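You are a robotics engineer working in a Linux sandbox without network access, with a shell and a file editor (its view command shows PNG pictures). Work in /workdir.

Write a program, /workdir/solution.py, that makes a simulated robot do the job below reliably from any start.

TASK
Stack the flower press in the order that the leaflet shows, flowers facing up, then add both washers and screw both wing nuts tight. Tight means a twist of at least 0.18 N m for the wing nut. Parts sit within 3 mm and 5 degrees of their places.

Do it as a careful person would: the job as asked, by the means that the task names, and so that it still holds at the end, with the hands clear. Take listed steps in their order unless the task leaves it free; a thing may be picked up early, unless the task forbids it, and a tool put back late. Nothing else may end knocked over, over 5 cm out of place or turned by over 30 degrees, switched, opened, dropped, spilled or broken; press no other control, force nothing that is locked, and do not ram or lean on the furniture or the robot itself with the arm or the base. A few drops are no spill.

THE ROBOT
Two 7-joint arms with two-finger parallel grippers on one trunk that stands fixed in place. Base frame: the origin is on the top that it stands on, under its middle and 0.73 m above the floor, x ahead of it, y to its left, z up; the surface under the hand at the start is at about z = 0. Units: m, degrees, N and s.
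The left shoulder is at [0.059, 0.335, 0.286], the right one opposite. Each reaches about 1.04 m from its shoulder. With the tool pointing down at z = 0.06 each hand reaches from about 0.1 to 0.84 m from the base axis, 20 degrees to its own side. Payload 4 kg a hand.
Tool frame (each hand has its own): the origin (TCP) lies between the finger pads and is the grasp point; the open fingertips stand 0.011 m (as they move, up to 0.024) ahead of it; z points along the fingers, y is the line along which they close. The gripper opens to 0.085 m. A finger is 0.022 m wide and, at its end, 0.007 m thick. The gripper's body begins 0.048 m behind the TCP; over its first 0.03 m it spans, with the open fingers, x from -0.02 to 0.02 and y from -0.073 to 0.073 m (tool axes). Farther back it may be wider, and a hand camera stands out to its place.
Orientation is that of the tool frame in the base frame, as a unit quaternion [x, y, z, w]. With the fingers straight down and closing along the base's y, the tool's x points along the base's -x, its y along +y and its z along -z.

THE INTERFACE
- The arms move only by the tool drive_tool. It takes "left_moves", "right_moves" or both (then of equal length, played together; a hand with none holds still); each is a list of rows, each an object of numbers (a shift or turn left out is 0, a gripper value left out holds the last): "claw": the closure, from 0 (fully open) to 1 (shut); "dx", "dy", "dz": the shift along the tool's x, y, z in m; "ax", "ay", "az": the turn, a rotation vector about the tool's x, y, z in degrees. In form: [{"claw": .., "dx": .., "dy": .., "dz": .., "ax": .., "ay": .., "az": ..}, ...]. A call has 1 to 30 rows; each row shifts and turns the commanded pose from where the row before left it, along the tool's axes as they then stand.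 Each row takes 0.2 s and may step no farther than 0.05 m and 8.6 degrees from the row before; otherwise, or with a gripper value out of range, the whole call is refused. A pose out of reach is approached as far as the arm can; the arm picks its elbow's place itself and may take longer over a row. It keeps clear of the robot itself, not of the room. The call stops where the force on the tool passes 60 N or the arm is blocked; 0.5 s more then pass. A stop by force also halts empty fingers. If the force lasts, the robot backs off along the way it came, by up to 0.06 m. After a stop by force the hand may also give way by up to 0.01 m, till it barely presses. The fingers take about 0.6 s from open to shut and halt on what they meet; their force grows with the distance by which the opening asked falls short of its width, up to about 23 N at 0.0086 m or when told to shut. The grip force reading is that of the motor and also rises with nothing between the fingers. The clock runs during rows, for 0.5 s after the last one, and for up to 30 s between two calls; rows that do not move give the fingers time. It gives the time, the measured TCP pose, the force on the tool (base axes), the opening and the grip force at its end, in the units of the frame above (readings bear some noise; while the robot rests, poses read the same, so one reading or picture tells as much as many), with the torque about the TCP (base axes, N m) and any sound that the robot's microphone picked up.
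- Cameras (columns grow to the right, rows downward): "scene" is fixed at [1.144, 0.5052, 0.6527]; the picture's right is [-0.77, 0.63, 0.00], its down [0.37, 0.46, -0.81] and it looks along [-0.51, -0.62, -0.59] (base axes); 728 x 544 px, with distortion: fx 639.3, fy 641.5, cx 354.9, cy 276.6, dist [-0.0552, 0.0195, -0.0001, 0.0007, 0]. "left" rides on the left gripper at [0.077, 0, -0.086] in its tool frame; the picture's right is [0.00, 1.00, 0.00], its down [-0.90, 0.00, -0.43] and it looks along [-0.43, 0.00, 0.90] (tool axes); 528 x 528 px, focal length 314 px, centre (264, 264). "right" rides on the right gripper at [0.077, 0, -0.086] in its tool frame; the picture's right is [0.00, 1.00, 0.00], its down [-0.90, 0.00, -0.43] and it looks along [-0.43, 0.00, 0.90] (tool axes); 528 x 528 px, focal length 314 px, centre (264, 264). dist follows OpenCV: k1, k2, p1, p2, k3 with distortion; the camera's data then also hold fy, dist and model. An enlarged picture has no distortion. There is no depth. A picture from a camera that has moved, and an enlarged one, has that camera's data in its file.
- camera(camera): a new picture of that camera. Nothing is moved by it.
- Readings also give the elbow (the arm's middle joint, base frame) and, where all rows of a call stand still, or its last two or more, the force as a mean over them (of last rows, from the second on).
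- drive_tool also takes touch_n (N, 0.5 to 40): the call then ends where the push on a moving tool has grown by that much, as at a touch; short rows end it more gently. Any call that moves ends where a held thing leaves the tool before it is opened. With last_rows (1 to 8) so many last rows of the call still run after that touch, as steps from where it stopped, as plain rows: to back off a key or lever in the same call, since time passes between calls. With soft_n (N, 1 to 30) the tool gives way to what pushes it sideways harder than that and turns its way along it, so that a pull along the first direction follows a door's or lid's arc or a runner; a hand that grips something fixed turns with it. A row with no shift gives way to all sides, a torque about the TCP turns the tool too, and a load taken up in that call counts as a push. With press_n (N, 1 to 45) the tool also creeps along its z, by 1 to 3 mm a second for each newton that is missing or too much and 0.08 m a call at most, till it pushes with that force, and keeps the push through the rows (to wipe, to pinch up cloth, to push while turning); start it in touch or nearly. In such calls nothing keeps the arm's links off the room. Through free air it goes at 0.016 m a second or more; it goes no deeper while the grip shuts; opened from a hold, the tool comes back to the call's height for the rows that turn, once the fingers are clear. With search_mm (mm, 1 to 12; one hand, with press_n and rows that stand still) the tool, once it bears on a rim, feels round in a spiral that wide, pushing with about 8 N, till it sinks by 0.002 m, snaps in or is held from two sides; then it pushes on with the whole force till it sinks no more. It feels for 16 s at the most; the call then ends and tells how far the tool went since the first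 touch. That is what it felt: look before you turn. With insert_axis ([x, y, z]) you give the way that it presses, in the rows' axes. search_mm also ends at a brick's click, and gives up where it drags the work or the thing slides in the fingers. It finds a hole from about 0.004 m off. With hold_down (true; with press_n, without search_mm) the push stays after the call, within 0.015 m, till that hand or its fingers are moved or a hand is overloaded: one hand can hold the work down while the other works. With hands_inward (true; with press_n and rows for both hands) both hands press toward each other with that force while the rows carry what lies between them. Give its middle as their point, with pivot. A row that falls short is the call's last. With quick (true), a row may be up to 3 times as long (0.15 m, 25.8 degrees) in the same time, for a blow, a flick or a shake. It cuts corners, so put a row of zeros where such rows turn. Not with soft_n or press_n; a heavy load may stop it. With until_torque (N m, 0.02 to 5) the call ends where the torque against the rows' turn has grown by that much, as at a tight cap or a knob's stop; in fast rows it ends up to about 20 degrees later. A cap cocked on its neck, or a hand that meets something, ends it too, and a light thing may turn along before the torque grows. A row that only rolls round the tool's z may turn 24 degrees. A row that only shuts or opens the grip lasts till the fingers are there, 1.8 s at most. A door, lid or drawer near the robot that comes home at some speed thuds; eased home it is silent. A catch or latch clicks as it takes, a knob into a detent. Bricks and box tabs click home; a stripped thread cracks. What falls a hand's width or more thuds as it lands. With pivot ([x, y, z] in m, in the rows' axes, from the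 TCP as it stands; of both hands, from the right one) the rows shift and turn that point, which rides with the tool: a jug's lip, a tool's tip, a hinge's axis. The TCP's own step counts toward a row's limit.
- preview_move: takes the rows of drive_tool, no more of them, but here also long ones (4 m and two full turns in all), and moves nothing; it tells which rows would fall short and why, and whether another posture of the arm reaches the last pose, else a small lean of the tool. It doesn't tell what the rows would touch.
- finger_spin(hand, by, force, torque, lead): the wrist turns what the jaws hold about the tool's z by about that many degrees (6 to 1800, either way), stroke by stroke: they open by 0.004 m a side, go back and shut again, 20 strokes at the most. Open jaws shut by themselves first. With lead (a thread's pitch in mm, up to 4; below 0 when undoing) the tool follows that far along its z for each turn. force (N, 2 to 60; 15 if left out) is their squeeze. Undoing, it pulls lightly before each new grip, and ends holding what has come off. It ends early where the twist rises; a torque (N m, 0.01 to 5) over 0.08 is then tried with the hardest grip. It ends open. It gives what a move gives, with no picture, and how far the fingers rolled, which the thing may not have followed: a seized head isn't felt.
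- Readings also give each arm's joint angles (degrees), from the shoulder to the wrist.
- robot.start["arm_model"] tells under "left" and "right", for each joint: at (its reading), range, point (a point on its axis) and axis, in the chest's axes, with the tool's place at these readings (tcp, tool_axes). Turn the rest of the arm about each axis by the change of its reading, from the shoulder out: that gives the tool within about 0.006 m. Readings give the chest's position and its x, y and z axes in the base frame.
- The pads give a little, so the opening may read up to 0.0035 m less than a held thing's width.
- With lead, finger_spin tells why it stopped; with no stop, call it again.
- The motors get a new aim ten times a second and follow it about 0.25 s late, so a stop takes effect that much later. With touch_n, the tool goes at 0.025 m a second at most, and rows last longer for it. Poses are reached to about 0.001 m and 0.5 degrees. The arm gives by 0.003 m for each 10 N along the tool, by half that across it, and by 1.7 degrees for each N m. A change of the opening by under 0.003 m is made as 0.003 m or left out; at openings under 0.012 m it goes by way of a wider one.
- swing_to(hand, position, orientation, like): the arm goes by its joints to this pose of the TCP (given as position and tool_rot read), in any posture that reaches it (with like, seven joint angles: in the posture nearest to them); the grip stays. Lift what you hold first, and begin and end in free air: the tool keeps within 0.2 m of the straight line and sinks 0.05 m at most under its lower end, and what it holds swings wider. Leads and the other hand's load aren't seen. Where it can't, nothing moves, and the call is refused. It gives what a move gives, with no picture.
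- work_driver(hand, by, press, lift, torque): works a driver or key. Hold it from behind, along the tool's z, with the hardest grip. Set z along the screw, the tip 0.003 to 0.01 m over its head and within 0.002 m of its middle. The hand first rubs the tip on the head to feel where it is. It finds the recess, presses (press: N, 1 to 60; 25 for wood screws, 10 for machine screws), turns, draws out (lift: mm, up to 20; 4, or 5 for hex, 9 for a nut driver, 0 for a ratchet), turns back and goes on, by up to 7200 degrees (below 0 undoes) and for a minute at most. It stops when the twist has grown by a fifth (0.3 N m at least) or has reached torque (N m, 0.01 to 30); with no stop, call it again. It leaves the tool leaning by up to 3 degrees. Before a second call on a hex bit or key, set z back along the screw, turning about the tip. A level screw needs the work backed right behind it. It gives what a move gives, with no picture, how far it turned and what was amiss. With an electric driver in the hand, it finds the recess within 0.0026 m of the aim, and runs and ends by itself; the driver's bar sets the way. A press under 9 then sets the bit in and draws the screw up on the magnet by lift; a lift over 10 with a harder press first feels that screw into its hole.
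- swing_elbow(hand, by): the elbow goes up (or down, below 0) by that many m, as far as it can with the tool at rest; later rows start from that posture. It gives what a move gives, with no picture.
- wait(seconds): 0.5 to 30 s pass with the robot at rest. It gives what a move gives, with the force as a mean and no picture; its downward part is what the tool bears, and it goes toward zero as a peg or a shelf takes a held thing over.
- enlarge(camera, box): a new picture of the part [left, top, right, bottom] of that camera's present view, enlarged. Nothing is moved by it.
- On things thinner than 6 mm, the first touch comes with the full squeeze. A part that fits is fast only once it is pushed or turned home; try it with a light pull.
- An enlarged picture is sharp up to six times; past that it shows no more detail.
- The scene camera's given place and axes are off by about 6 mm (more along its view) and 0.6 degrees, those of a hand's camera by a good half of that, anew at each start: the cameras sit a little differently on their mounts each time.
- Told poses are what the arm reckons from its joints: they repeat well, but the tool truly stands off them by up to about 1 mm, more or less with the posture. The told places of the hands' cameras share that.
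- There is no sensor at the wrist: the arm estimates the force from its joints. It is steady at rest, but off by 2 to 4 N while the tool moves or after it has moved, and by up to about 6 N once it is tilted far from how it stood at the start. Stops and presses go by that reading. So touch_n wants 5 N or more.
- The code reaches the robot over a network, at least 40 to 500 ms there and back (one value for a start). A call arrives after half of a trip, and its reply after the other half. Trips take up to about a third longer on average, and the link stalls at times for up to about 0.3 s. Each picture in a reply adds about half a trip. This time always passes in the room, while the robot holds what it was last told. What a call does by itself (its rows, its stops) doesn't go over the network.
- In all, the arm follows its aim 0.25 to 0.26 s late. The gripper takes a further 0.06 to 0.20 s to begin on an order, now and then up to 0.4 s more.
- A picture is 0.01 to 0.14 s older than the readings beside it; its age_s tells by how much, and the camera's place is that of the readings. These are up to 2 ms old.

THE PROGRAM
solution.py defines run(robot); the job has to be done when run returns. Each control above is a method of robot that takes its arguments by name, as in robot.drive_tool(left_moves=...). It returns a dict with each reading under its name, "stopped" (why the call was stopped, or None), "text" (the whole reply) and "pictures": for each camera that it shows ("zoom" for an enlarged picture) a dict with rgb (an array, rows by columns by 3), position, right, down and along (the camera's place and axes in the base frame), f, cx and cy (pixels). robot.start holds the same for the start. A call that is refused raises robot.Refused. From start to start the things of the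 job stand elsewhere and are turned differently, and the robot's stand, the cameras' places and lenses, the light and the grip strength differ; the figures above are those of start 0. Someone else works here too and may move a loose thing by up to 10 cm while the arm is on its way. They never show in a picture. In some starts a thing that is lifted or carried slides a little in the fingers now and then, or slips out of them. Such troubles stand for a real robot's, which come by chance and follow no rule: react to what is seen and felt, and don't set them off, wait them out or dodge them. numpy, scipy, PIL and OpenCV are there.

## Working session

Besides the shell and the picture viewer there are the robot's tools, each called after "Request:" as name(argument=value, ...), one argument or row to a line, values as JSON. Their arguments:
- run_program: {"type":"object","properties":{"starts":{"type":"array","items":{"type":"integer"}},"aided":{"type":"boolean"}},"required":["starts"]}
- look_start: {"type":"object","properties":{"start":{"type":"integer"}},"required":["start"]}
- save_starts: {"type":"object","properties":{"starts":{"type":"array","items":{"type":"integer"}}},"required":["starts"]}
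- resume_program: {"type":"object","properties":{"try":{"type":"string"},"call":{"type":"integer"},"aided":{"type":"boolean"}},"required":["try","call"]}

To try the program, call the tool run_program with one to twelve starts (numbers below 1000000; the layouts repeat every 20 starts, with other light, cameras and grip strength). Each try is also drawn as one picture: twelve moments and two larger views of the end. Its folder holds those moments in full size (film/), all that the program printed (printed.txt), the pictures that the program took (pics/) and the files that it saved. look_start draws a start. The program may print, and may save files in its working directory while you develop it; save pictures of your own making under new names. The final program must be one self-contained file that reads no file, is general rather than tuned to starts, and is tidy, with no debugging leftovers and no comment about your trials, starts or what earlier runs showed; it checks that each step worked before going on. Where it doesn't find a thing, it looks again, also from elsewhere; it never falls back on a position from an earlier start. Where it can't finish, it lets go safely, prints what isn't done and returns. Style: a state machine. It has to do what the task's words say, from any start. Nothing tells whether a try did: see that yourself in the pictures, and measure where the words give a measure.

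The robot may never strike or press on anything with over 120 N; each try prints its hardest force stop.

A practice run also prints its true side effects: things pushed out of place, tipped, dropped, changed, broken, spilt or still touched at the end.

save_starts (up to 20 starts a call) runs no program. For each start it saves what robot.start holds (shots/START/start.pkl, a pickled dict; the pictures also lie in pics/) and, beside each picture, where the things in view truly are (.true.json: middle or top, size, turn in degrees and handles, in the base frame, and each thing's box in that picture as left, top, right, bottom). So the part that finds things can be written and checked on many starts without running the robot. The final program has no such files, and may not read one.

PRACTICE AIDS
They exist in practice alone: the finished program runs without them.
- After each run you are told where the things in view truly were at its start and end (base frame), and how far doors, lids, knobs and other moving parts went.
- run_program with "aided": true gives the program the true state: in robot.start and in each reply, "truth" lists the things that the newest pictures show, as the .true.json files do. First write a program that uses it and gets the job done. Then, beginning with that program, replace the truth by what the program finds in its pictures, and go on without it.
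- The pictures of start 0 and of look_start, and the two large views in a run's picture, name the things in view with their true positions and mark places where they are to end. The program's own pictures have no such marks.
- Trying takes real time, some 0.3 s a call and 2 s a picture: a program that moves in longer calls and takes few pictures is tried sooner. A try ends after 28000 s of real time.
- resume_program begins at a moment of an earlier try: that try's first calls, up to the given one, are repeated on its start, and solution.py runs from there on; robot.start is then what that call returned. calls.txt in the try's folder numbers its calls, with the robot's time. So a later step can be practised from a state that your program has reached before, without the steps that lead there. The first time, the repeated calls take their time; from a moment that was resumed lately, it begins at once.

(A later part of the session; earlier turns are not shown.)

```bash
cd /workdir && cat dev/p4*.py
```

```text
# ---------------------------------------------------------------- the arms
#
# A pose is (x, y, z, azimuth, lean). The fingers always close along a level line. The
# azimuth is the side on which the hand's camera stands; a positive lean tips the fingers
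# toward that side, which brings the camera on top.

CARRY_Z = 0.116
HIGH_Z = 0.37
FULL_OPENING = 0.085
ARM_REACH = 0.716
JOINT_MARGIN = np.array([10, 10, 10, 6, 10, 6, 14])
ELBOW_SWIVEL = 15.0
LINK_RADIUS = 0.062
ARM_STIFFNESS = np.array([5000.0, 5000.0, 3000.0])


def hand_spheres(opening):
    """Spheres (x, y, z, radius) in the tool frame: two for the fingertips, then hand, camera and wrist."""
    pairs = [(0, opening / 2 + 0.003, 0.010, 0.012), (0, 0.012 + 0.39 * opening, -0.035, 0.020),
             (0, 0.041 + 0.13 * opening, -0.065, 0.022), (0.06, 0.028, -0.14, 0.030)]
    single = [(0, 0, -0.105, 0.043), (0, 0, -0.15, 0.045), (0, 0, -0.2, 0.045), (0, 0, -0.25, 0.046),
              (0, 0, -0.31, 0.052), (-0.035, 0, -0.092, 0.024), (0.08, 0, -0.095, 0.024)]
    return np.array([(x, side * y, z, r) for x, y, z, r in pairs for side in (1, -1)] + single)


def tool_axes(azimuth, lean):
    side, a = heading(np.asarray(azimuth, float)), np.radians(np.asarray(lean, float))[..., None]
    x, z = side * np.cos(a) + UP * np.sin(a), side * np.sin(a) - UP * np.cos(a)
    return np.stack([x, np.cross(z, x), z], axis=-1)


def tool_frame(pose):
    return rigid(tool_axes(pose[3], pose[4]), pose[:3])


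def pose_of(frame):
    azimuth = bearing(np.cross(UP, frame[:3, 1]))
    return np.array([*frame[:3, 3], azimuth, np.degrees(np.arctan2(frame[:3, 2] @ heading(azimuth), -frame[2, 2]))])


def pose_with(point_in_tool, place, azimuth, lean=0.0):
    """The pose that brings a point of the tool frame to a place."""
    return np.array([*(place - tool_axes(azimuth, lean) @ point_in_tool), azimuth, lean])


def moved(pose, shift):
    return pose + np.array([*shift, 0.0, 0.0])


def raised(pose, z):
    return moved(pose, UP * (z - pose[2]))


def between(waypoints, stride=0.047, turn=8.3):
    """Poses at even steps along straight lines through the waypoints."""
    poses = [waypoints[0]]
    for a, b in zip(waypoints, waypoints[1:]):
        count = np.ceil(max(np.linalg.norm((b - a)[:3]) / stride, np.linalg.norm((b - a)[3:]) / turn, 1))
        poses += list(np.linspace(a, b, int(count) + 1)[1:])
    return np.array(poses)


def elbow_room(bodies, other):
    """How well bodies of one arm stay off a body of the other, on the scale of Arm.ease."""
    distances = np.linalg.norm(bodies[0][:, :, None] - other[0][0], axis=-1) - bodies[1][:, None] - other[1]
    return (distances.min((1, 2)) - 0.012) / 0.03


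@dataclass
class Load:
    """A part in a hand: the part as it lay, and its frame in the tool frame."""
    part: Part
    frame: np.ndarray


class Room:
    """What the arms have to keep clear of. The holder is the arm that holds the press down, if one does."""

    def __init__(self):
        self.board = self.leaflet = self.press = self.holder = None
        self.stack_top = BOARD_Z + THICKNESS["base"]
        self.post_radius, self.post_top = BOLT_RADIUS, BOLT_TOP_Z

    def on_press(self, z, turn=0.0):
        """A level frame over the middle of the press."""
        return self.press @ level_frame(UP * (z - BOARD_Z), turn)

    def press_bodies(self):
        """Corners of the stack and of the two bolts with what sits on them."""
        stack = box_corners(*np.outer(PLATE_SIZE, (0.5, -0.5)), (BOARD_Z, self.stack_top))
        post = np.vstack([ring(self.post_radius, 12, z)[0] for z in (self.stack_top, self.post_top)])
        return [apply(self.on_press(0.0), body) for body in (stack, post + (HOLE_X, 0, 0), post - (HOLE_X, 0, 0))]

    def floor_under(self, point):
        """Height of the stack, the board or the table, whichever is next below a point."""
        if self.press is not None and point[2] > self.stack_top and self.to_press(at_height(point, BOARD_Z)) == 0:
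            return self.stack_top
        return BOARD_Z if board_margin(self.board, point) > 0 else 0.001

    def to_press(self, points):
        x, y, z = np.moveaxis(np.abs(apply(invert(self.on_press(0.0)), points)), -1, 0)
        stack = np.maximum([x - PLATE_SIZE[0] / 2, y - PLATE_SIZE[1] / 2, z - self.stack_top], 0.0)
        post = np.maximum([np.hypot(x - HOLE_X, y) - self.post_radius, z - self.post_top], 0.0)
        return np.minimum(np.linalg.norm(stack, axis=0), np.linalg.norm(post, axis=0))

    def to_leaflet(self, points):
        if self.leaflet is None:
            return np.ones(points.shape[:-1])
        x, y, z = np.moveaxis(apply(invert(self.leaflet), points), -1, 0)
        face, top = z * np.cos(LEAFLET_SLOPE) - y * np.sin(LEAFLET_SLOPE), LEAFLET_SIZE[1] * np.sin(LEAFLET_SLOPE)
        return np.max([face, z - top, np.abs(x) - LEAFLET_SIZE[0] / 2, y - 0.2], axis=0)

    def to_work(self, points):
        """Distance to the board with its parts, the press, and whatever lies beyond the board's ends."""
        floor = np.full(points.shape[:-1], RAIL_Z + 0.004)
        if self.board is not None:
            along = np.abs(apply(invert(self.board), points)[..., 0])
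            floor += np.clip(2 * (along - BOARD_SIZE[0] / 2), 0.0, 0.1)
        above = points[..., 2] - floor
        return above if self.press is None else np.minimum(above, self.to_press(points))


class Arm:
    """One arm with its gripper and camera."""

    def __init__(self, robot, side, room):
        self.robot, self.side, self.room = robot, side, room
        self.reading = robot.start
        self.outward = 1.0 if side == "left" else -1.0
        model, chest = robot.start["arm_model"][side], np.array(robot.start["chest position"])
        self.shoulder, elbow, wrist = np.array(model["point"])[[1, 3, 5]] + chest
        tcp, axes = model["tcp"] + chest, np.array(model["tool_axes"]).T
        self.lengths = np.linalg.norm([elbow - self.shoulder, wrist - elbow, tcp - wrist], axis=1)
        self.limits = np.array(model["range"], float)
        self.aim = self.frame
        self.lens = View(robot.start["pictures"][side])
        self.camera_in_tool = invert(rigid(axes, self.frame[:3, 3])) @ self.lens.told
        self.mount = self.load = None
        self.parked = False

    # -- readings

    def read(self, name):
        return self.reading[f"{self.side}_{name}"]

    @property
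    def frame(self):
        return rigid(Rotation.from_quat(self.read("tool_rot")).as_matrix(), self.read("position"))

    @property
    def pose(self):
        return pose_of(self.frame)

    @property
    def opening(self):
        return self.read("gripper_width")

    # -- reach

    def _joint_angles(self, elbow, wrist, axes):
        """The turn about each joint's axis, from the axis before it to the one after it."""
        upper, fore, hand = unit(elbow - self.shoulder), unit(wrist - elbow), axes[..., 2]
        up = np.broadcast_to(UP, upper.shape)
        chain = np.stack([np.broadcast_to(heading(0.0), upper.shape), up, unit(np.cross(up, upper)), upper,
                          unit(np.cross(upper, fore)), fore, unit(np.cross(fore, hand)), hand, axes[..., 0]], axis=-2)
        before, axis, after = chain[..., :-2, :], chain[..., 1:-1, :], chain[..., 2:, :]
        turns = np.degrees(np.arctan2((np.cross(before, after) * axis).sum(-1), (before * after).sum(-1)))
        out = self.outward
        return wrap(turns * [-out, 1, out, 1, out, 1, out] + [90 * out, 0, 0, 0, 0, 0, -90 * out])

    def posture(self, poses, swivel=ELBOW_SWIVEL):
        """Joint angles, elbow and wrist for poses, with the elbow swung outward by `swivel`."""
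        axes = tool_axes(poses[..., 3], poses[..., 4])
        wrist = poses[..., :3] - self.lengths[2] * axes[..., 2]
        span = np.linalg.norm(wrist - self.shoulder, axis=-1, keepdims=True)
        line = (wrist - self.shoulder) / span
        ahead = (self.lengths[0] ** 2 - self.lengths[1] ** 2 + span ** 2) / (2 * span)
        top = unit(UP - line[..., 2:] * line)
        sideways = top * np.cos(np.radians(swivel)) + self.outward * np.cross(top, line) * np.sin(np.radians(swivel))
        elbow = self.shoulder + ahead * line + np.sqrt(np.maximum(self.lengths[0] ** 2 - ahead ** 2, 1e-6)) * sideways
        return self._joint_angles(elbow, wrist, axes), elbow, wrist

    def body(self, poses, opening, elbow=None):
        """Spheres around the hand and the links for each pose: their centres and their radii."""
        _, planned_elbow, wrist = self.posture(poses)
        elbow = planned_elbow if elbow is None else np.broadcast_to(elbow, wrist.shape)
        spheres = hand_spheres(opening)
        hand = poses[:, None, :3] + np.einsum("nij,kj->nki", tool_axes(poses[:, 3], poses[:, 4]), spheres[:, :3])
        links = np.stack([a + t * (b - a) for a, b in ((self.shoulder, elbow), (elbow, wrist))
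                          for t in np.linspace(0.25, 1, 6)], axis=1)
        return np.concatenate([hand, links], axis=1), np.concatenate([spheres[:, 3], np.full(links.shape[1], LINK_RADIUS)])

    def ease(self, poses, opening=FULL_OPENING):
        """How comfortably the arm takes each pose: below 0 it cannot, from 1 on it has room to spare."""
        poses = np.atleast_2d(poses)
        joints, elbow, wrist = self.posture(poses)
        forward = (unit(elbow - self.shoulder) * unit((wrist - self.shoulder) * (1, 1, 0))).sum(-1)
        slack = np.minimum(joints - self.limits[:, 0], self.limits[:, 1] - joints) - JOINT_MARGIN
        centres, radii = self.body(poses, opening)
        margins = [slack.min(-1) / 20, (np.abs(joints[:, 5]) - 18) / 20, (forward - 0.05) / 0.2,
                   (ARM_REACH - np.linalg.norm(wrist - self.shoulder, axis=-1)) / 0.03,
                   ((self.room.to_work(centres) - radii)[:, 2:].min(-1) - 0.002) / 0.012,
                   ((self.room.to_leaflet(centres) - radii).min(-1) - 0.004) / 0.025]
        holder = self.room.holder
        if holder not in (None, self):
            margins.append(elbow_room((centres, radii), holder.body(holder.pose[None], 0.0, holder.read("elbow"))))
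        return np.min(margins, axis=0)

    def is_twisted(self):
        """Whether the arm has drifted far from the posture that the plans assume."""
        joints = self.read("joint angles")
        elbow = self.posture(self.pose)[1]
        return joints[1] < 0 or np.abs(joints[:5]).max() > 150 or np.linalg.norm(elbow - self.read("elbow")) > 0.2

    def _ways(self, start, end):
        """Lists of waypoints worth trying between two poses; they keep a comfortable distance from the shoulder."""
        def via(z, share_of_way, share_of_turn):
            outward = at_height(start + share_of_way * (end - start), 0.0) - at_height(self.shoulder, 0.0)
            place = self.shoulder + unit(outward) * np.clip(np.linalg.norm(outward), 0.42, 0.66 if z < HIGH_Z else 0.57)
            return np.array([*place[:2], z, start[3] + share_of_turn * (end - start)[3], 0.0])

        yield []
        for z in (0.2, HIGH_Z):
            above_start, above_end = ([raised(pose, max(z, pose[2]))] for pose in (start, end))
            vias = [[via(z, *shares)] for shares in itertools.product((0.5, 0.2, 0.8, 0, 1), (0.5, 0, 1))]
            arcs = [[via(z, share, np.clip(share + lead, 0, 1)) for share in (0.0, 0.35, 0.65, 1.0)] for lead in (0, 0.5, -0.5)]
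            for way in vias + arcs + [arc[1:3] for arc in arcs]:
                yield from (way, way + above_end, above_start + way)

    def route(self, start, goal):
        """Waypoints from one raised pose to another that keep within the joints' ranges and well clear of things."""
        least = min(0.0, *self.ease([start, goal])) - 0.15
        turn = wrap(goal[3] - start[3])
        best, best_cost = None, np.inf
        for azimuth in start[3] + np.array([turn, turn - np.copysign(360, turn)]):
            end = np.array([*goal[:3], azimuth, goal[4]])
            for way in self._ways(start, end):
                poses = between([start, *way, end])
                if len(poses) >= best_cost:
                    continue
                ease = self.ease(poses)
                sweep = (self.room.to_leaflet(poses[:, :3]) - 0.075) / 0.04
                from_ends = np.minimum(np.arange(len(poses)), np.arange(len(poses))[::-1])
                comfort = np.minimum(ease + 0.15 * from_ends * (from_ends < 4), 1.0)
                cost = len(poses) + 10 * (1 - comfort.min()) + 40 * np.maximum(1 - sweep, 0).max()
                if ease.min() >= least and sweep.min() >= min(0.0, sweep[0], sweep[-1]) - 0.1 and cost < best_cost:
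                    best, best_cost = [*way, end], cost
        if best is None:
            raise Setback(f"no clear way for the {self.side} arm")
        return best

    # -- motion: rows_* give rows and carry the aim along, play runs them

    def rows_to(self, *waypoints, stride=0.047):
        start = pose_of(self.aim)
        start[3] = waypoints[0][3] + wrap(start[3] - waypoints[0][3])
        rows = []
        for pose in between([start, *waypoints], stride)[1:]:
            step = invert(self.aim) @ tool_frame(pose)
            shift, turn = step[:3, 3].round(4), Rotation.from_matrix(step[:3, :3]).as_rotvec(degrees=True).round(1)
            rows.append(dict(zip(("dx", "dy", "dz", "ax", "ay", "az"), [*shift.tolist(), *turn.tolist()])))
            self.aim = self.aim @ nudge([*shift, *np.radians(turn)])
        return rows

    def rows_roll(self, angle, step=22.5):
        """A turn about the tool's own axis, clockwise as seen from the wrist."""
        count = max(int(np.ceil(abs(angle) / step - 1e-6)), 1)
        self.aim = self.aim @ level_frame(0 * UP, angle)
        return count * [{"az": float(angle / count)}]

    def rows_advance(self, distance):
        self.aim = self.aim @ level_frame(distance * UP, 0.0)
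        return [{"dz": float(distance)}]

    def rows_relax(self):
        """Take any push off the tool."""
        return self.rows_to(np.array([*self.pose[:3], *pose_of(self.aim)[3:]]))

    @staticmethod
    def rows_open(*openings):
        return [{"claw": float(np.clip(1 - opening / FULL_OPENING, 0, 1))} for opening in openings]

    def play(self, rows, **options):
        """Run rows; True if they all ran."""
        for first in range(0, len(rows), 30):
            try:
                self.reading = self.robot.drive_tool(**{f"{self.side}_moves": rows[first:first + 30]}, **options)
            except self.robot.Refused as refusal:
                self.aim = self.frame
                raise Setback(f"a move was refused: {refusal}") from refusal
            stop = self.reading["stopped"] or ""
            if stop:
                rep(self, 'stop')
                self.aim = self.frame
            if self.load and (self.opening < 0.0015 or "left the tool" in stop):
                kind, self.load = self.load.part.kind, None
                raise Setback(f"the {kind} slipped out of the fingers")
            if stop:
                return False
        return True

    def move(self, pose, stride=0.04, **options):
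        """Go straight to a pose nearby; True unless a touch ended the move."""
        self.parked = False
        done = self.play(self.rows_to(pose, stride=stride), **options)
        if np.linalg.norm(self.frame[:3, 3] - self.aim[:3, 3]) > 0.012:
            self.aim = self.frame
            raise Setback(f"the {self.side} arm fell short")
        return done

    def rise(self, z=CARRY_Z):
        pose = pose_of(self.aim)
        if pose[2] < z - 0.004:
            self.move(raised(pose, z))

    def close_in(self, pose, heights=(0.010, 0.004, 0.0)):
        """Come down to a pose in steps, taking out what the joints' friction leaves over; gives the pose aimed at."""
        trim = np.zeros(5)
        for height in (*heights, 0.0, 0.0):
            goal = moved(pose, height * UP)
            self.move(goal + trim)
            miss = goal - self.pose
            miss[3] = wrap(miss[3])
            if height == 0 and np.linalg.norm(miss[:2]) < 0.00045:
                break
            trim += 0.8 * miss
        return pose_of(self.aim)

    def travel(self, goal, opening=None):
        """Go to a raised pose by a clear way; the fingers may be set to an opening meanwhile."""
        self.rise()
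        self.parked = False
        start = pose_of(self.aim)
        rows = self.rows_to(start, *self.route(start, goal))[1:]
        if opening is not None:
            rows = [{**rows[0], **self.rows_open(opening)[0]}, *rows[1:], *(3 - len(rows)) * [{}]]
        self.play(rows)
        miss = invert(tool_frame(goal)) @ self.frame
        note(posture_text(self))
        if np.linalg.norm(miss[:3, 3]) > 0.006 or Rotation.from_matrix(miss[:3, :3]).magnitude() > 0.04:
            note('SHORT', goal, self.pose, self.reading['text'][:700])
            self.aim = self.frame
            raise Setback(f"the {self.side} arm fell short")
        self._take_out_drift()

    def _take_out_drift(self):
        """Rows are relative, so over a long way the aim drifts from the robot's: by whatever exceeds the joints' slack."""
        miss = invert(self.aim) @ self.frame
        parts = (miss[:3, 3], 0.0008), (Rotation.from_matrix(miss[:3, :3]).as_rotvec(), np.radians(0.35))
        self.aim = self.aim @ nudge(np.concatenate([unit(part) * max(np.linalg.norm(part) - slack, 0.0) for part, slack in parts]))

    def park(self, swing=False):
        """Wait high up at the robot's side, in the posture that the plans assume."""
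        if self.parked:
            return
        spot = at_height(self.shoulder + 0.43 * heading(42 * self.outward), HIGH_Z)
        poses = np.array([(*spot, azimuth, 0.0) for azimuth in range(0, 360, 10)])
        pose = poses[np.abs(self.posture(poses)[0][:, 6] - np.clip(self.read("joint angles")[6], -80, 80)).argmin()]
        joints = self.posture(pose)[0]
        try:
            self.move(raised(self.pose, HIGH_Z)) if swing else self.travel(pose)
        except Setback:
            if self.pose[2] < HIGH_Z - 0.04:
                raise
        if np.abs(joints - self.read("joint angles")).max() > 45 or gap(self.pose, spot) > 0.02:
            quaternion = Rotation.from_matrix(tool_axes(*pose[3:])).as_quat()
            self.reading = self.robot.swing_to(hand=self.side, position=spot.tolist(), orientation=quaternion.tolist(),
                                               like=joints.tolist())
            self.aim = tool_frame(pose)
        self.parked = True

    def bear_down(self, force, tare):
        """Press straight down with about this force and give way sideways, until rows_relax ends it."""
        for _ in range(8):
            excess = self.read("ft_force") - tare - force * UP
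            if np.abs(excess).max() < 3.5:
                break
            self.play(self.rows_to(moved(pose_of(self.aim), np.clip(excess / ARM_STIFFNESS, -0.003, 0.003))))
            note('bear', (self.aim - self.frame)[:3, 3] * 1000, self.read("ft_force"), self.pose)

    # -- the fingers

    def grasp(self, part, least, most):
        """Shut the fingers on a part and check its width."""
        self.play(self.rows_open(0.0))
        rep(self, 'grasp')
        if not least < self.opening < most:
            raise Setback(f"the fingers missed the {part.kind}")
        self.load = Load(part, invert(self.frame) @ part.frame)

    def lift(self):
        """Raise the load gently and straight up, higher if it hangs aslant."""
        pose, part = pose_of(self.aim), self.load.part
        dip = max(part.centre[2] - part.corners()[:, 2].min() - 0.015, 0.0)
        self.play(self.rows_to(moved(pose, 0.01 * UP), stride=0.005)
                  + self.rows_to(raised(pose, max(pose[2] + 0.03, CARRY_Z + dip)), stride=0.04))

    def release(self, opening, z):
        """Take any push off, open the fingers and draw back up to a height."""
        self.load = None
        rows = self.rows_relax() if self.pose[2] > self.aim[2, 3] + 0.002 else []
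        self.play(rows + self.rows_open(opening))
        self.rise(z)

    # -- the camera

    def _view(self, picture):
        view = View(picture, self.mount)
        view.tool = view.told @ invert(self.camera_in_tool)
        inner, tip = self.opening / 2, fingertip_reach(self.opening)
        bodies = [box_corners((-0.022, 0.022), (-0.05, 0.05), (-0.07, -0.046))]
        for side in (1, -1):
            bodies.append(box_corners((-0.013, 0.013), side * np.array([inner - 0.0015, inner + 0.012]), (-0.02, tip + 0.002)))
            bodies.append(np.vstack([box_corners((-0.02, 0.02), side * np.array([inner - 0.002, inner + 0.028]), [tip - 0.03]),
                                     box_corners((-0.02, 0.02), side * np.array([min(inner, 0.015), 0.08]), [-0.06])]))
        return view.without(*[apply(view.tool, corners) for corners in bodies])

    def look(self):
        return self._view(self.robot.camera(camera=self.side)["pictures"][self.side])

    def look_closely(self, points, margin):
        """An enlarged picture of the part of the view around these points."""
        self.lens.told = self.frame @ self.camera_in_tool
        box = box_around(self.lens, points, margin)
        return self._view(self.robot.enlarge(camera=self.side, box=box)["pictures"]["zoom"])


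def box_around(view, points, margin):
    points = np.atleast_2d(points)
    pixels = view.project(points)
    low, high = pixels.min(0), pixels.max(0)
    half = (high - low) / 2 + margin * view.pixels_per_metre(points.mean(0))
    half = np.clip((half / view.size).max(), 1 / 12, 0.5) * view.size
    centre = np.clip((low + high) / 2, half, view.size - half)
    return [int(round(n)) for n in (*(centre - half), *(centre + half))]
```

```bash
cd /workdir && sed -n 1,450p dev/p5*.py
```

```text
# ---------------------------------------------------------------- grips

LEANS = (0, 10, -10, 20, -18, 28, 36, 44)
PLATE_OPENING = 0.070
WASHER_OPENING = 0.034
NUT_OPENING = 0.042
HUB_OPENING = 0.028
HUB_WIDTHS = (0.011, 0.0148)
NUT_VIEW_Z = CARRY_Z + 0.006


@dataclass
class Plan:
    """One way for an arm to do a step: the poses that it has to take, and what comes after it."""
    arm: Arm
    poses: list
    opening: float
    cost: float = 0.0
    part: Part = None
    then: object = None


def pose_for(in_hand, goal):
    """The pose that brings a frame which rides with the tool as near as can be to a goal frame."""
    azimuth, lean = pose_of(goal @ invert(in_hand))[3:]
    return pose_with(in_hand[:3, 3], goal[:3, 3], azimuth, lean)


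def lean_to_level(in_hand):
    """The lean at which the z axis of a frame that rides with the tool points up."""
    return float(np.degrees(np.arctan2(in_hand[0, 2], -in_hand[2, 2])))


def over(pose):
    return raised(pose, max(CARRY_Z, pose[2] + 0.06))


def pinch(place, lowest, width, azimuth, lean=0.0):
    """The pose that brings the fingertips, closed to a width, to a place but no lower than a height."""
    z = max(place[2], lowest + 0.009 * abs(np.sin(np.radians(lean))))
    return pose_with((0, 0, fingertip_reach(width)), at_height(place, z), azimuth, lean)


def lowest_fingertip(pose, width):
    return apply(tool_frame(pose), box_corners((-0.009, 0.009), [0], [fingertip_reach(width)]))[:, 2].min()


def finger_prints(pose, opening, width):
    """Points that the fingertips sweep as they close from an opening to a width."""
    ys = np.linspace(width / 2 + 0.003, opening / 2 + 0.007, 4)
    return apply(tool_frame(pose), box_corners(np.linspace(-0.011, 0.011, 5), [*ys, *-ys], [fingertip_reach(width)]))


def plate_grip(plate, floor, azimuth, lean, offset=0.0, overhang=0.0045):
    """The pose in which the fingertips take a plate by its long edges and reach a little below it."""
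    thickness = THICKNESS[plate.kind]
    spare = np.clip(plate.centre[2] - thickness - floor - 0.0045, -0.0005, 0.0025)
    place = apply(plate.frame, (offset, 0, -min(thickness + overhang, 0.0095)))
    return pinch(place, floor + spare, PLATE_SIZE[1], azimuth, lean)


def press_viewpoints(centre, azimuth, lean, asides=(0.07, -0.07), depths=(0.10, 0.085)):
    """Poses from which the camera sees both bolts past the fingers and what they hold."""
    poses = np.array([pose_with((0.045 + 0.0005 * min(lean, 0), aside, depth), at_height(centre, BOLT_TOP_Z), azimuth, lean)
                      for aside in asides for depth in depths])
    poses[:, 2] = np.maximum(poses[:, 2], CARRY_Z)
    return poses


def bolt_poses(top, point_in_tool, azimuth, lean):
    """The pose from which a held point and a bolt's top are both seen, and the one that joins them."""
    viewpoint = pose_with(np.add(point_in_tool, (0.028, 0, 0)), top + 0.02 * UP, azimuth, lean)
    return [raised(viewpoint, max(viewpoint[2], CARRY_Z)), pose_with(point_in_tool, top, azimuth, lean)]


# ---------------------------------------------------------------- the job

STROKE_STEP = 22.5
HOLDING_LEANS = (-60, -50, -40, -30, 40, 50, 60, 70)
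HOLDING_FORCE = 25.0
TIGHT_OPENING = 0.015
TIGHT_TWIST = 0.8
MOST_SETBACKS = 10
MOST_STATES = 120


class Job:
    """The state machine. Each state is a method that does one thing, checks it, and gives the next state."""

    def __init__(self, robot):
        self.robot, self.room = robot, Room()
        self.arms = [Arm(robot, side, self.room) for side in ("left", "right")]
        self.arm, self.to_calibrate = self.arms[1], list(self.arms)
        self.overview = None
        self.steps, self.done = [], 0
        self.loose, self.false_leads, self.vacated, self.nutted = [], [], [], set()
        self.search_places = [0.0, 0.22, -0.22]
        self.mishap, self.press_in_doubt = None, False
        self.setbacks = self.misses = self.states_run = 0
        self.random, self.whim = np.random.default_rng(0), np.zeros(4)

    def run(self, state):
        while state is not None:
            note_state(self, state)
            try:
                state = state()
            except (Setback, self.robot.Refused) as setback:
                print(f"Setback: {setback}.")
                self.setbacks += 1
                self.whim = self.random.normal(0.0, 0.1 * min(self.setbacks, 3), 4)
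                state = self.recover
            self.states_run += 1
            if state is not None and (self.setbacks > MOST_SETBACKS or self.states_run > MOST_STATES):
                state = self.finish

    # -- progress: a step is a kind of part and, for washers and nuts, the bolt (1 or -1) that it goes on

    @property
    def wanted(self):
        return self.steps[self.done][0]

    @property
    def end(self):
        return self.steps[self.done][1]

    @property
    def stacked(self):
        return ["base"] + [kind for kind, _ in self.steps[:self.done] if kind in KIT]

    @property
    def bolt(self):
        return bolt_top(self.room.press, self.end)

    @property
    def seat(self):
        """Height of a washer's top on the lid, where a nut comes to rest."""
        return self.room.stack_top + WASHER_THICKNESS

    def step_done(self):
        self.room.stack_top += THICKNESS.get(self.wanted, 0.0)
        self.press_in_doubt = self.wanted == "nut"
        self.done += 1
        self.setbacks = self.misses = self.states_run = 0
        self.mishap, self.false_leads, self.whim = None, [], np.zeros(4)
        note('STEP DONE', self.done, dump(self))
        return self.next_step

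    # -- choosing and moving

    def best(self, plans, least_ease=-0.3):
        """The plan that an arm takes best, and its merit. After a setback a whim favours other ways than before."""
        best, best_merit = None, -np.inf
        for plan in sorted(plans, key=lambda plan: plan.cost):
            azimuth, lean = plan.poses[0][3:]
            cost = plan.cost + self.whim @ (plan.arm.outward, *heading(azimuth)[:2], lean / 30)
            cost += 0.06 * (plan.arm is not self.arm) + abs(wrap(azimuth - plan.arm.pose[3])) / 4000
            if 0.7 - cost > best_merit:
                ease = plan.arm.ease(plan.poses, plan.opening).min()
                merit = min(ease, 0.7) - cost - 3.0 * (ease < 0)
                if ease > least_ease and merit > best_merit:
                    best, best_merit = plan, merit
        return best, best_merit

    def choose(self, plans):
        plan, merit = self.best(plans)
        if plan is None:
            raise Setback("no arm can get there")
        note('plan', plan.arm.side, plan.poses[0], merit)
        return plan

    def go(self, plan):
        """Take a plan's first pose, with the other arm out of the way unless it holds the press."""
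        self.arm = plan.arm
        for other in self.arms:
            if other is not self.room.holder and (other is not self.arm or other.is_twisted()):
                other.park()
        self.arm.travel(plan.poses[0], None if self.arm.load else plan.opening)
        return plan

    def look_over(self, spot):
        """A picture of the ground around a spot."""
        across, middle = bearing(self.room.board[:3, 1]), self.room.board[:3, 3]
        plans = [Plan(arm, [pose_with((0, 0, 0.25), at_height(spot + pull * (middle - spot), BOARD_Z), across + turn, lean)],
                      FULL_OPENING, abs(wrap(turn, 180)) / 200 + lean / 100 + 2 * pull)
                 for arm, turn, lean, pull in itertools.product(self.arms, range(0, 360, 30), (0, 12, 25), (0, 0.25, 0.5))]
        return self.go(self.choose(plans)).arm.look()

    # -- keeping track of the parts

    def in_stock(self):
        return [part for part in self.loose if part.kind == self.wanted]

    def cover_of(self, plate):
        return next((other for other in self.loose
                     if other is not plate and other.kind == plate.under and plate.overlap(other, 0.004)[0] > 0), None)

    def stack_overlap(self, plate):
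        return plate.overlap(Part("base", self.room.press), 0.01)[0]

    def plates_in(self, view, spot, size):
        levels = (0.018, 0.027) + ((0.011, 0.04, 0.055, 0.07, 0.085) if self.setbacks else ())
        return [plate for plate in measure_plates(view, spot, size, levels, self.room.board)
                if plate.kind != "base" and not (plate.kind == self.stacked[-1] and self.stack_overlap(plate) > 0.7)]

    def small_parts_in(self, view, spot, size):
        """Loose washers or nuts, whichever are wanted, on the board and on the lid."""
        finder, z = (find_nuts, BOARD_Z) if self.wanted == "nut" else (find_washers, RAIL_Z)
        stack, *posts = self.room.press_bodies()
        found = finder(view.without(stack, *posts), level_frame(at_height(spot, z), 0.0), (size, size))
        if not self.setbacks:
            return [part for part in found if board_margin(self.room.board, part.centre) > 0]
        on_lid = finder(view, self.room.on_press(self.room.stack_top), PLATE_SIZE)
        return found + [part for part in on_lid if min(gap(part.centre, bolt_top(self.room.press, end)) for end in (1, -1)) > 0.011]

    def take_stock(self, view, spot, size):
        """Note the loose parts of the sort now wanted that a picture shows around a spot."""
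        found = (self.plates_in if self.wanted in KIT else self.small_parts_in)(view, spot, size)
        found = [part for part in found if all(gap(part.centre, lead) > 0.02 for lead in self.false_leads)]
        for part in found:
            part.view = view
        self.loose = found + [old for old in self.loose
                              if not any(new.kind == old.kind and gap(new.centre, old.centre) < 0.02 for new in found)]
        note('stock', stock_text(found))
        return found

    def approach(self, plan, tolerance):
        """Go over a part and look at it again; gives it as it lies now, or None if it is no longer there."""
        old = self.go(plan).part
        self.loose.remove(old)
        for part in self.take_stock(self.arm.look(), old.centre, 0.26):
            if part.kind == old.kind and gap(part.centre, old.centre) < tolerance:
                return part
        self.mishap, self.misses = old.centre, self.misses + 1
        if self.misses % 3 == 0:
            raise Setback(f"the {old.kind} is not where it was seen")
        return None

    def dismiss(self, part):
        """What did not stand a close look is passed over until a search finds nothing else."""
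        self.loose.remove(part)
        self.false_leads.append(part.centre)
        return self.next_step

    def ground_around(self, part):
        """How much room there is at points beside a part, as a function."""
        if part.view is None:
            return self.room.to_press
        ground = Ground(part.view.without(part.corners(0.002), *self.room.press_bodies()), self.room.board)
        return lambda points: np.minimum(ground.clearance(points), self.room.to_press(points) - 0.003)

    def pick_up(self, part, least, most):
        self.arm.grasp(part, least, most)
        self.loose.remove(part)
        self.arm.lift()

    def update_load(self, zoom, frame, support):
        """Note how a small part sits in the hand. Its height there is taken as known until something goes amiss."""
        load = self.arm.load
        note('in hand', slip_text(zoom.tool @ load.frame, frame), support)
        if support < 0.6:
            raise Setback(f"the {load.part.kind} cannot be made out in the hand")
        frame = zoom.settle(frame, (zoom.tool @ load.frame)[2, 3], 0.0 if self.setbacks % 2 else 0.002)
        load.frame = invert(zoom.tool) @ frame
        return frame

    def sight_bolts(self, view):
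        """Update the press's place from both bolts; gives the sightings (view, end, pixel)."""
        sightings, tops = [], []
        radius, scales, slack = (0.022, (0.93, 0.98, 1.03, 1.08), 0.015) if self.arm.mount is None else (0.01, (1.0,), 0.0025)
        for end in (1, -1):
            guess = bolt_top(self.room.press, end)
            zoom = self.arm.look_closely(guess, radius + 0.006)
            tops.append(find_bolt(zoom, guess, radius, scales) if view.sees(guess)[0] else None)
            if tops[-1] is None:
                raise Setback("the bolts are not in sight")
            sightings.append((zoom, end, zoom.project(tops[-1])))
        if abs(gap(*tops) - 2 * HOLE_X) > slack:
            raise Setback("what was seen are not the two bolts")
        note('bolts', (press_between(tops) - self.room.press)[:2, 3] * 1000, gap(*tops) * 1000, bearing(tops[0] - tops[1]))
        self.room.press = press_between(tops)
        return sightings

    def sight_bolt(self, zoom):
        """Update the place of the bolt now worked on; False if the picture does not show its top."""
        top = find_bolt(zoom, self.bolt, 0.009)
        if top is not None:
            note('bolt', (top - self.bolt)[:2] * 1000)
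            self.room.press = translated(self.room.press, top - self.bolt)
        return top is not None

    # -- states: getting ready

    def next_step(self):
        if not self.steps:
            return self.find_workplace
        if self.done == len(self.steps):
            return self.finish
        if self.to_calibrate or self.press_in_doubt:
            return self.locate_press
        if self.wanted == "nut" and self.end in self.nutted:
            return self.revisit_press
        if not self.in_stock():
            return self.search
        return {"washer": self.take_washer, "nut": self.take_nut}.get(self.wanted, self.take_plate)

    def find_workplace(self):
        """Find the board and the leaflet from the fixed camera or, failing that, from a raised hand."""
        for arm in self.arms:
            arm.park(swing=True)
        if self.setbacks % 3 == 2:
            self.arm.travel(np.array([0.5, 0.1 * self.arm.outward, 0.4, 0.0, 15.0]))
            self.overview = self.arm.look()
        else:
            self.overview = View(self.robot.camera(camera="scene")["pictures"]["scene"])
        self.room.board = find_board(self.overview)
        self.room.leaflet = find_leaflet(self.overview, self.room.board)
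        if self.setbacks % 3 == 1:
            corners = apply(leaflet_sheet(self.room.leaflet), rectangle_outline(LEAFLET_SIZE)[0])
            zoom = self.robot.enlarge(camera="scene", box=box_around(self.overview, corners, 0.02))["pictures"]["zoom"]
            self.plan_steps(read_order(View(zoom), self.room.leaflet))
            return self.next_step
        return self.read_leaflet

    def read_leaflet(self):
        """Read the leaflet from close by, and correct by its place what was found from afar."""
        leaflet = self.room.leaflet
        target, facing = apply(leaflet_sheet(leaflet), leaflet_cell(2)), bearing(-leaflet[:3, 1])
        plans = [Plan(arm, [pose_with(apply(arm.camera_in_tool, distance * UP), target, facing + turn, lean)], FULL_OPENING,
                      abs(turn) / 100 + abs(lean + 5) / 100)
                 for arm, distance, turn, lean in itertools.product(self.arms, (0.31, 0.35), (0, 15, -15), (0, -10, -20, -30))]
        view = self.go(self.choose(plans)).arm.look()
        leaflet, support = fit_leaflet(view, leaflet, (0.03, 0.03, 0.004, 0.005, 0.005, 0.03), (0.04, 0.025, 0.012, 0.004))
        note('leaflet', (leaflet - self.room.leaflet)[:3, 3] * 1000, leaflet[:3, 3], bearing(leaflet[:3, 0]), support)
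        if support < 0.7:
            raise Setback("the leaflet is not in sight")
        order = read_order(view, leaflet)
        seen, _ = fit_leaflet(self.overview, self.room.leaflet, (0.03, 0.03, 0.03, 0.012, 0.012, 0.012), (0.005, 0.003))
        self.overview.mount = invert(self.overview.told) @ leaflet @ invert(seen) @ self.overview.frame
        self.room.board, self.room.leaflet = find_board(self.overview), leaflet
        note('board', self.room.board[:3, 3], bearing(self.room.board[:3, 0]), order)
        self.plan_steps(order)
        return self.next_step

    def plan_steps(self, order):
        """The first nut comes up again at the end, since tightening the second may have eased it."""
        self.steps = [(kind, 0) for kind in order] + [("washer", 1), ("washer", -1), ("nut", 1), ("nut", -1), ("nut", 1)]

    def locate_press(self):
        """Find the press by the plate that is on top of it."""
        known = self.room.board if self.room.press is None else self.room.press
        view = self.look_over(known[:3, 3])
        tops = [plate for plate in measure_plates(view, known[:3, 3], 0.45, [self.room.stack_top], self.room.board)
                if plate.kind == self.stacked[-1]
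                and abs(plate.centre[2] - self.room.stack_top) < (0.013 if self.arm.mount is None else 0.004)]
        if tops:
            top, yaw = min(tops, key=lambda plate: gap(plate.centre, known[:3, 3])), bearing(known[:3, 0])
            self.room.press = level_frame(at_height(top.centre, BOARD_Z), yaw + wrap(top.yaw - yaw, 180))
            note('press', top.centre, top.yaw)
        if self.room.press is not None:
            self.take_stock(view, known[:3, 3], 0.5)
            if self.wanted in KIT and any(self.stack_overlap(plate) > 0 for plate in self.in_stock()) and not self.to_calibrate:
                return self.take_plate
        if not tops:
            raise Setback("the press is not in sight")
        self.press_in_doubt = False
        return self.calibrate if self.to_calibrate else self.revisit_press if self.setbacks else self.next_step

    def calibrate(self):
        """Find where a hand's camera sits by looking at the bolts from several sides."""
        arm = self.arm if self.arm in self.to_calibrate else self.to_calibrate[0]
        centre, along = self.room.press[:3, 3], bearing(self.room.press[:3, 0])
        plans = []
        for turn, depth in zip((0, 90, 180, 270), 2 * (0.11, 0.07)):
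            plans.append(self.best([Plan(arm, press_viewpoints(centre, along + turn + slack, lean, [0.0], [depth]), FULL_OPENING,
                                         abs(lean) / 100 + abs(slack) / 400)
                                    for slack in (0, 25, -25) for lean in LEANS], 0.0)[0])
        plans = sorted(filter(None, plans), key=lambda plan: arm.posture(plan.poses[0])[0][6])
        if len(plans) >= 2 and self.setbacks < MOST_SETBACKS - 3:
            sightings = []
            for plan in plans[::1 if arm.read("joint angles")[6] < 0 else -1]:
                sightings += self.sight_bolts(self.go(plan).arm.look())
            mount, press, miss = fit_mount(sightings, self.room.press)
            note('calibrated', arm.side, mount[:3, 3] * 1000, np.degrees(cv2.Rodrigues(mount[:3, :3])[0].ravel()), miss * 1000, len(sightings), press[:2, 3], bearing(press[:3, 0]))
            if miss > 0.001:
                raise Setback("the sightings of the bolts do not agree")
            arm.mount, self.room.press = mount, press
        self.to_calibrate.remove(arm)
        return self.calibrate if self.to_calibrate else self.next_step

    def search(self):
        """Look over the board, part by part, until the wanted part is found."""
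        aside = (0.0, 0.0, -0.13, 0.1)[self.setbacks % 4]
        mishap, self.mishap = self.mishap, None
        for look in range(0 if mishap is not None and board_margin(self.room.board, mishap) > -0.1 else 1, 4):
            if look:
                self.search_places.append(self.search_places.pop(0))
            spot = apply(self.room.board, (self.search_places[0] * (1 + 3 * abs(aside)), aside, 0)) if look else mishap
            self.take_stock(self.look_over(spot), spot, 0.5)
            if self.in_stock():
                return self.next_step
        self.false_leads.clear()
        lid = next((part for part in self.loose if part.kind == "lid"), None)
        if lid is None or self.setbacks % 3:
            raise Setback(f"no {self.wanted} is in sight")
        self.loose.append(Part(self.wanted, translated(lid.frame, -THICKNESS["lid"] * UP), under="lid"))
        return self.take_plate

    # -- states: the plates

    def stack_goals(self, kind):
        """Where a plate goes on the press, as (frame, cost); the prints are all to point one way."""
        top = self.room.stack_top + THICKNESS[kind]
        either_way = kind == "spacer" or not set(self.stacked) & set(FLOWERS)
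        return [(self.room.on_press(top), 0.0), (self.room.on_press(top, 180.0), 0.0 if either_way else 2.0)]

    def rail_goals(self, kind):
        """Free places on the rails, as (frame, cost); best are those from which the press is easily reached."""
        goals = []
        for place in self.vacated:
            plate = Part(kind, translated(place, THICKNESS[kind] * UP))
            if not any(other.kind in KIT and plate.overlap(other, 0.02)[0] > 0 for other in self.loose):
                for turn in (0.0, 180.0):
                    turned = Part(kind, plate.frame @ level_frame(0 * UP, turn))
                    goals.append((turned.frame, min(0.7 - self.best(self.stacking_plans(turned))[1], 6.0)))
        return goals

    def carrying_plans(self, plate, goals, then):
        floor = self.room.floor_under(plate.centre)
        for arm, side, lean in itertools.product(self.arms, (0, 180), LEANS):
            grip = plate_grip(plate, floor, plate.yaw + side, lean)
            for goal, cost in goals:
                laid = pose_for(invert(tool_frame(grip)) @ plate.frame, goal)
                yield Plan(arm, [over(grip), grip, moved(laid, 0.005 * UP), raised(laid, CARRY_Z)], PLATE_OPENING,
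                           cost + abs(lean) / 60 + 0.1 * (lean < 0), plate, then)

    def stacking_plans(self, plate):
        """A plate that lies on or against the press goes before others of its kind."""
        for plan in self.carrying_plans(plate, self.stack_goals(plate.kind), self.thread_plate):
            if plan.arm.mount is not None:
                viewpoints = press_viewpoints(self.room.press[:3, 3], *plan.poses[2][3:])
                plan.poses.append(viewpoints[plan.arm.ease(viewpoints, PLATE_OPENING).argmax()])
                plan.cost += 0.5 * max(1.7 - plate.score, 0.0) - 5.0 * (self.stack_overlap(plate) > 0)
                yield plan

    def take_plate(self):
        """Take the next plate, or first one that lies on it; one that is far from the press is laid nearer."""
        plans = [plan for plate in self.in_stock() if not self.cover_of(plate) for plan in self.stacking_plans(plate)]
        if self.best(plans)[1] < -1.0:
            for plate in self.in_stock():
                plate = self.cover_of(plate) or plate
```

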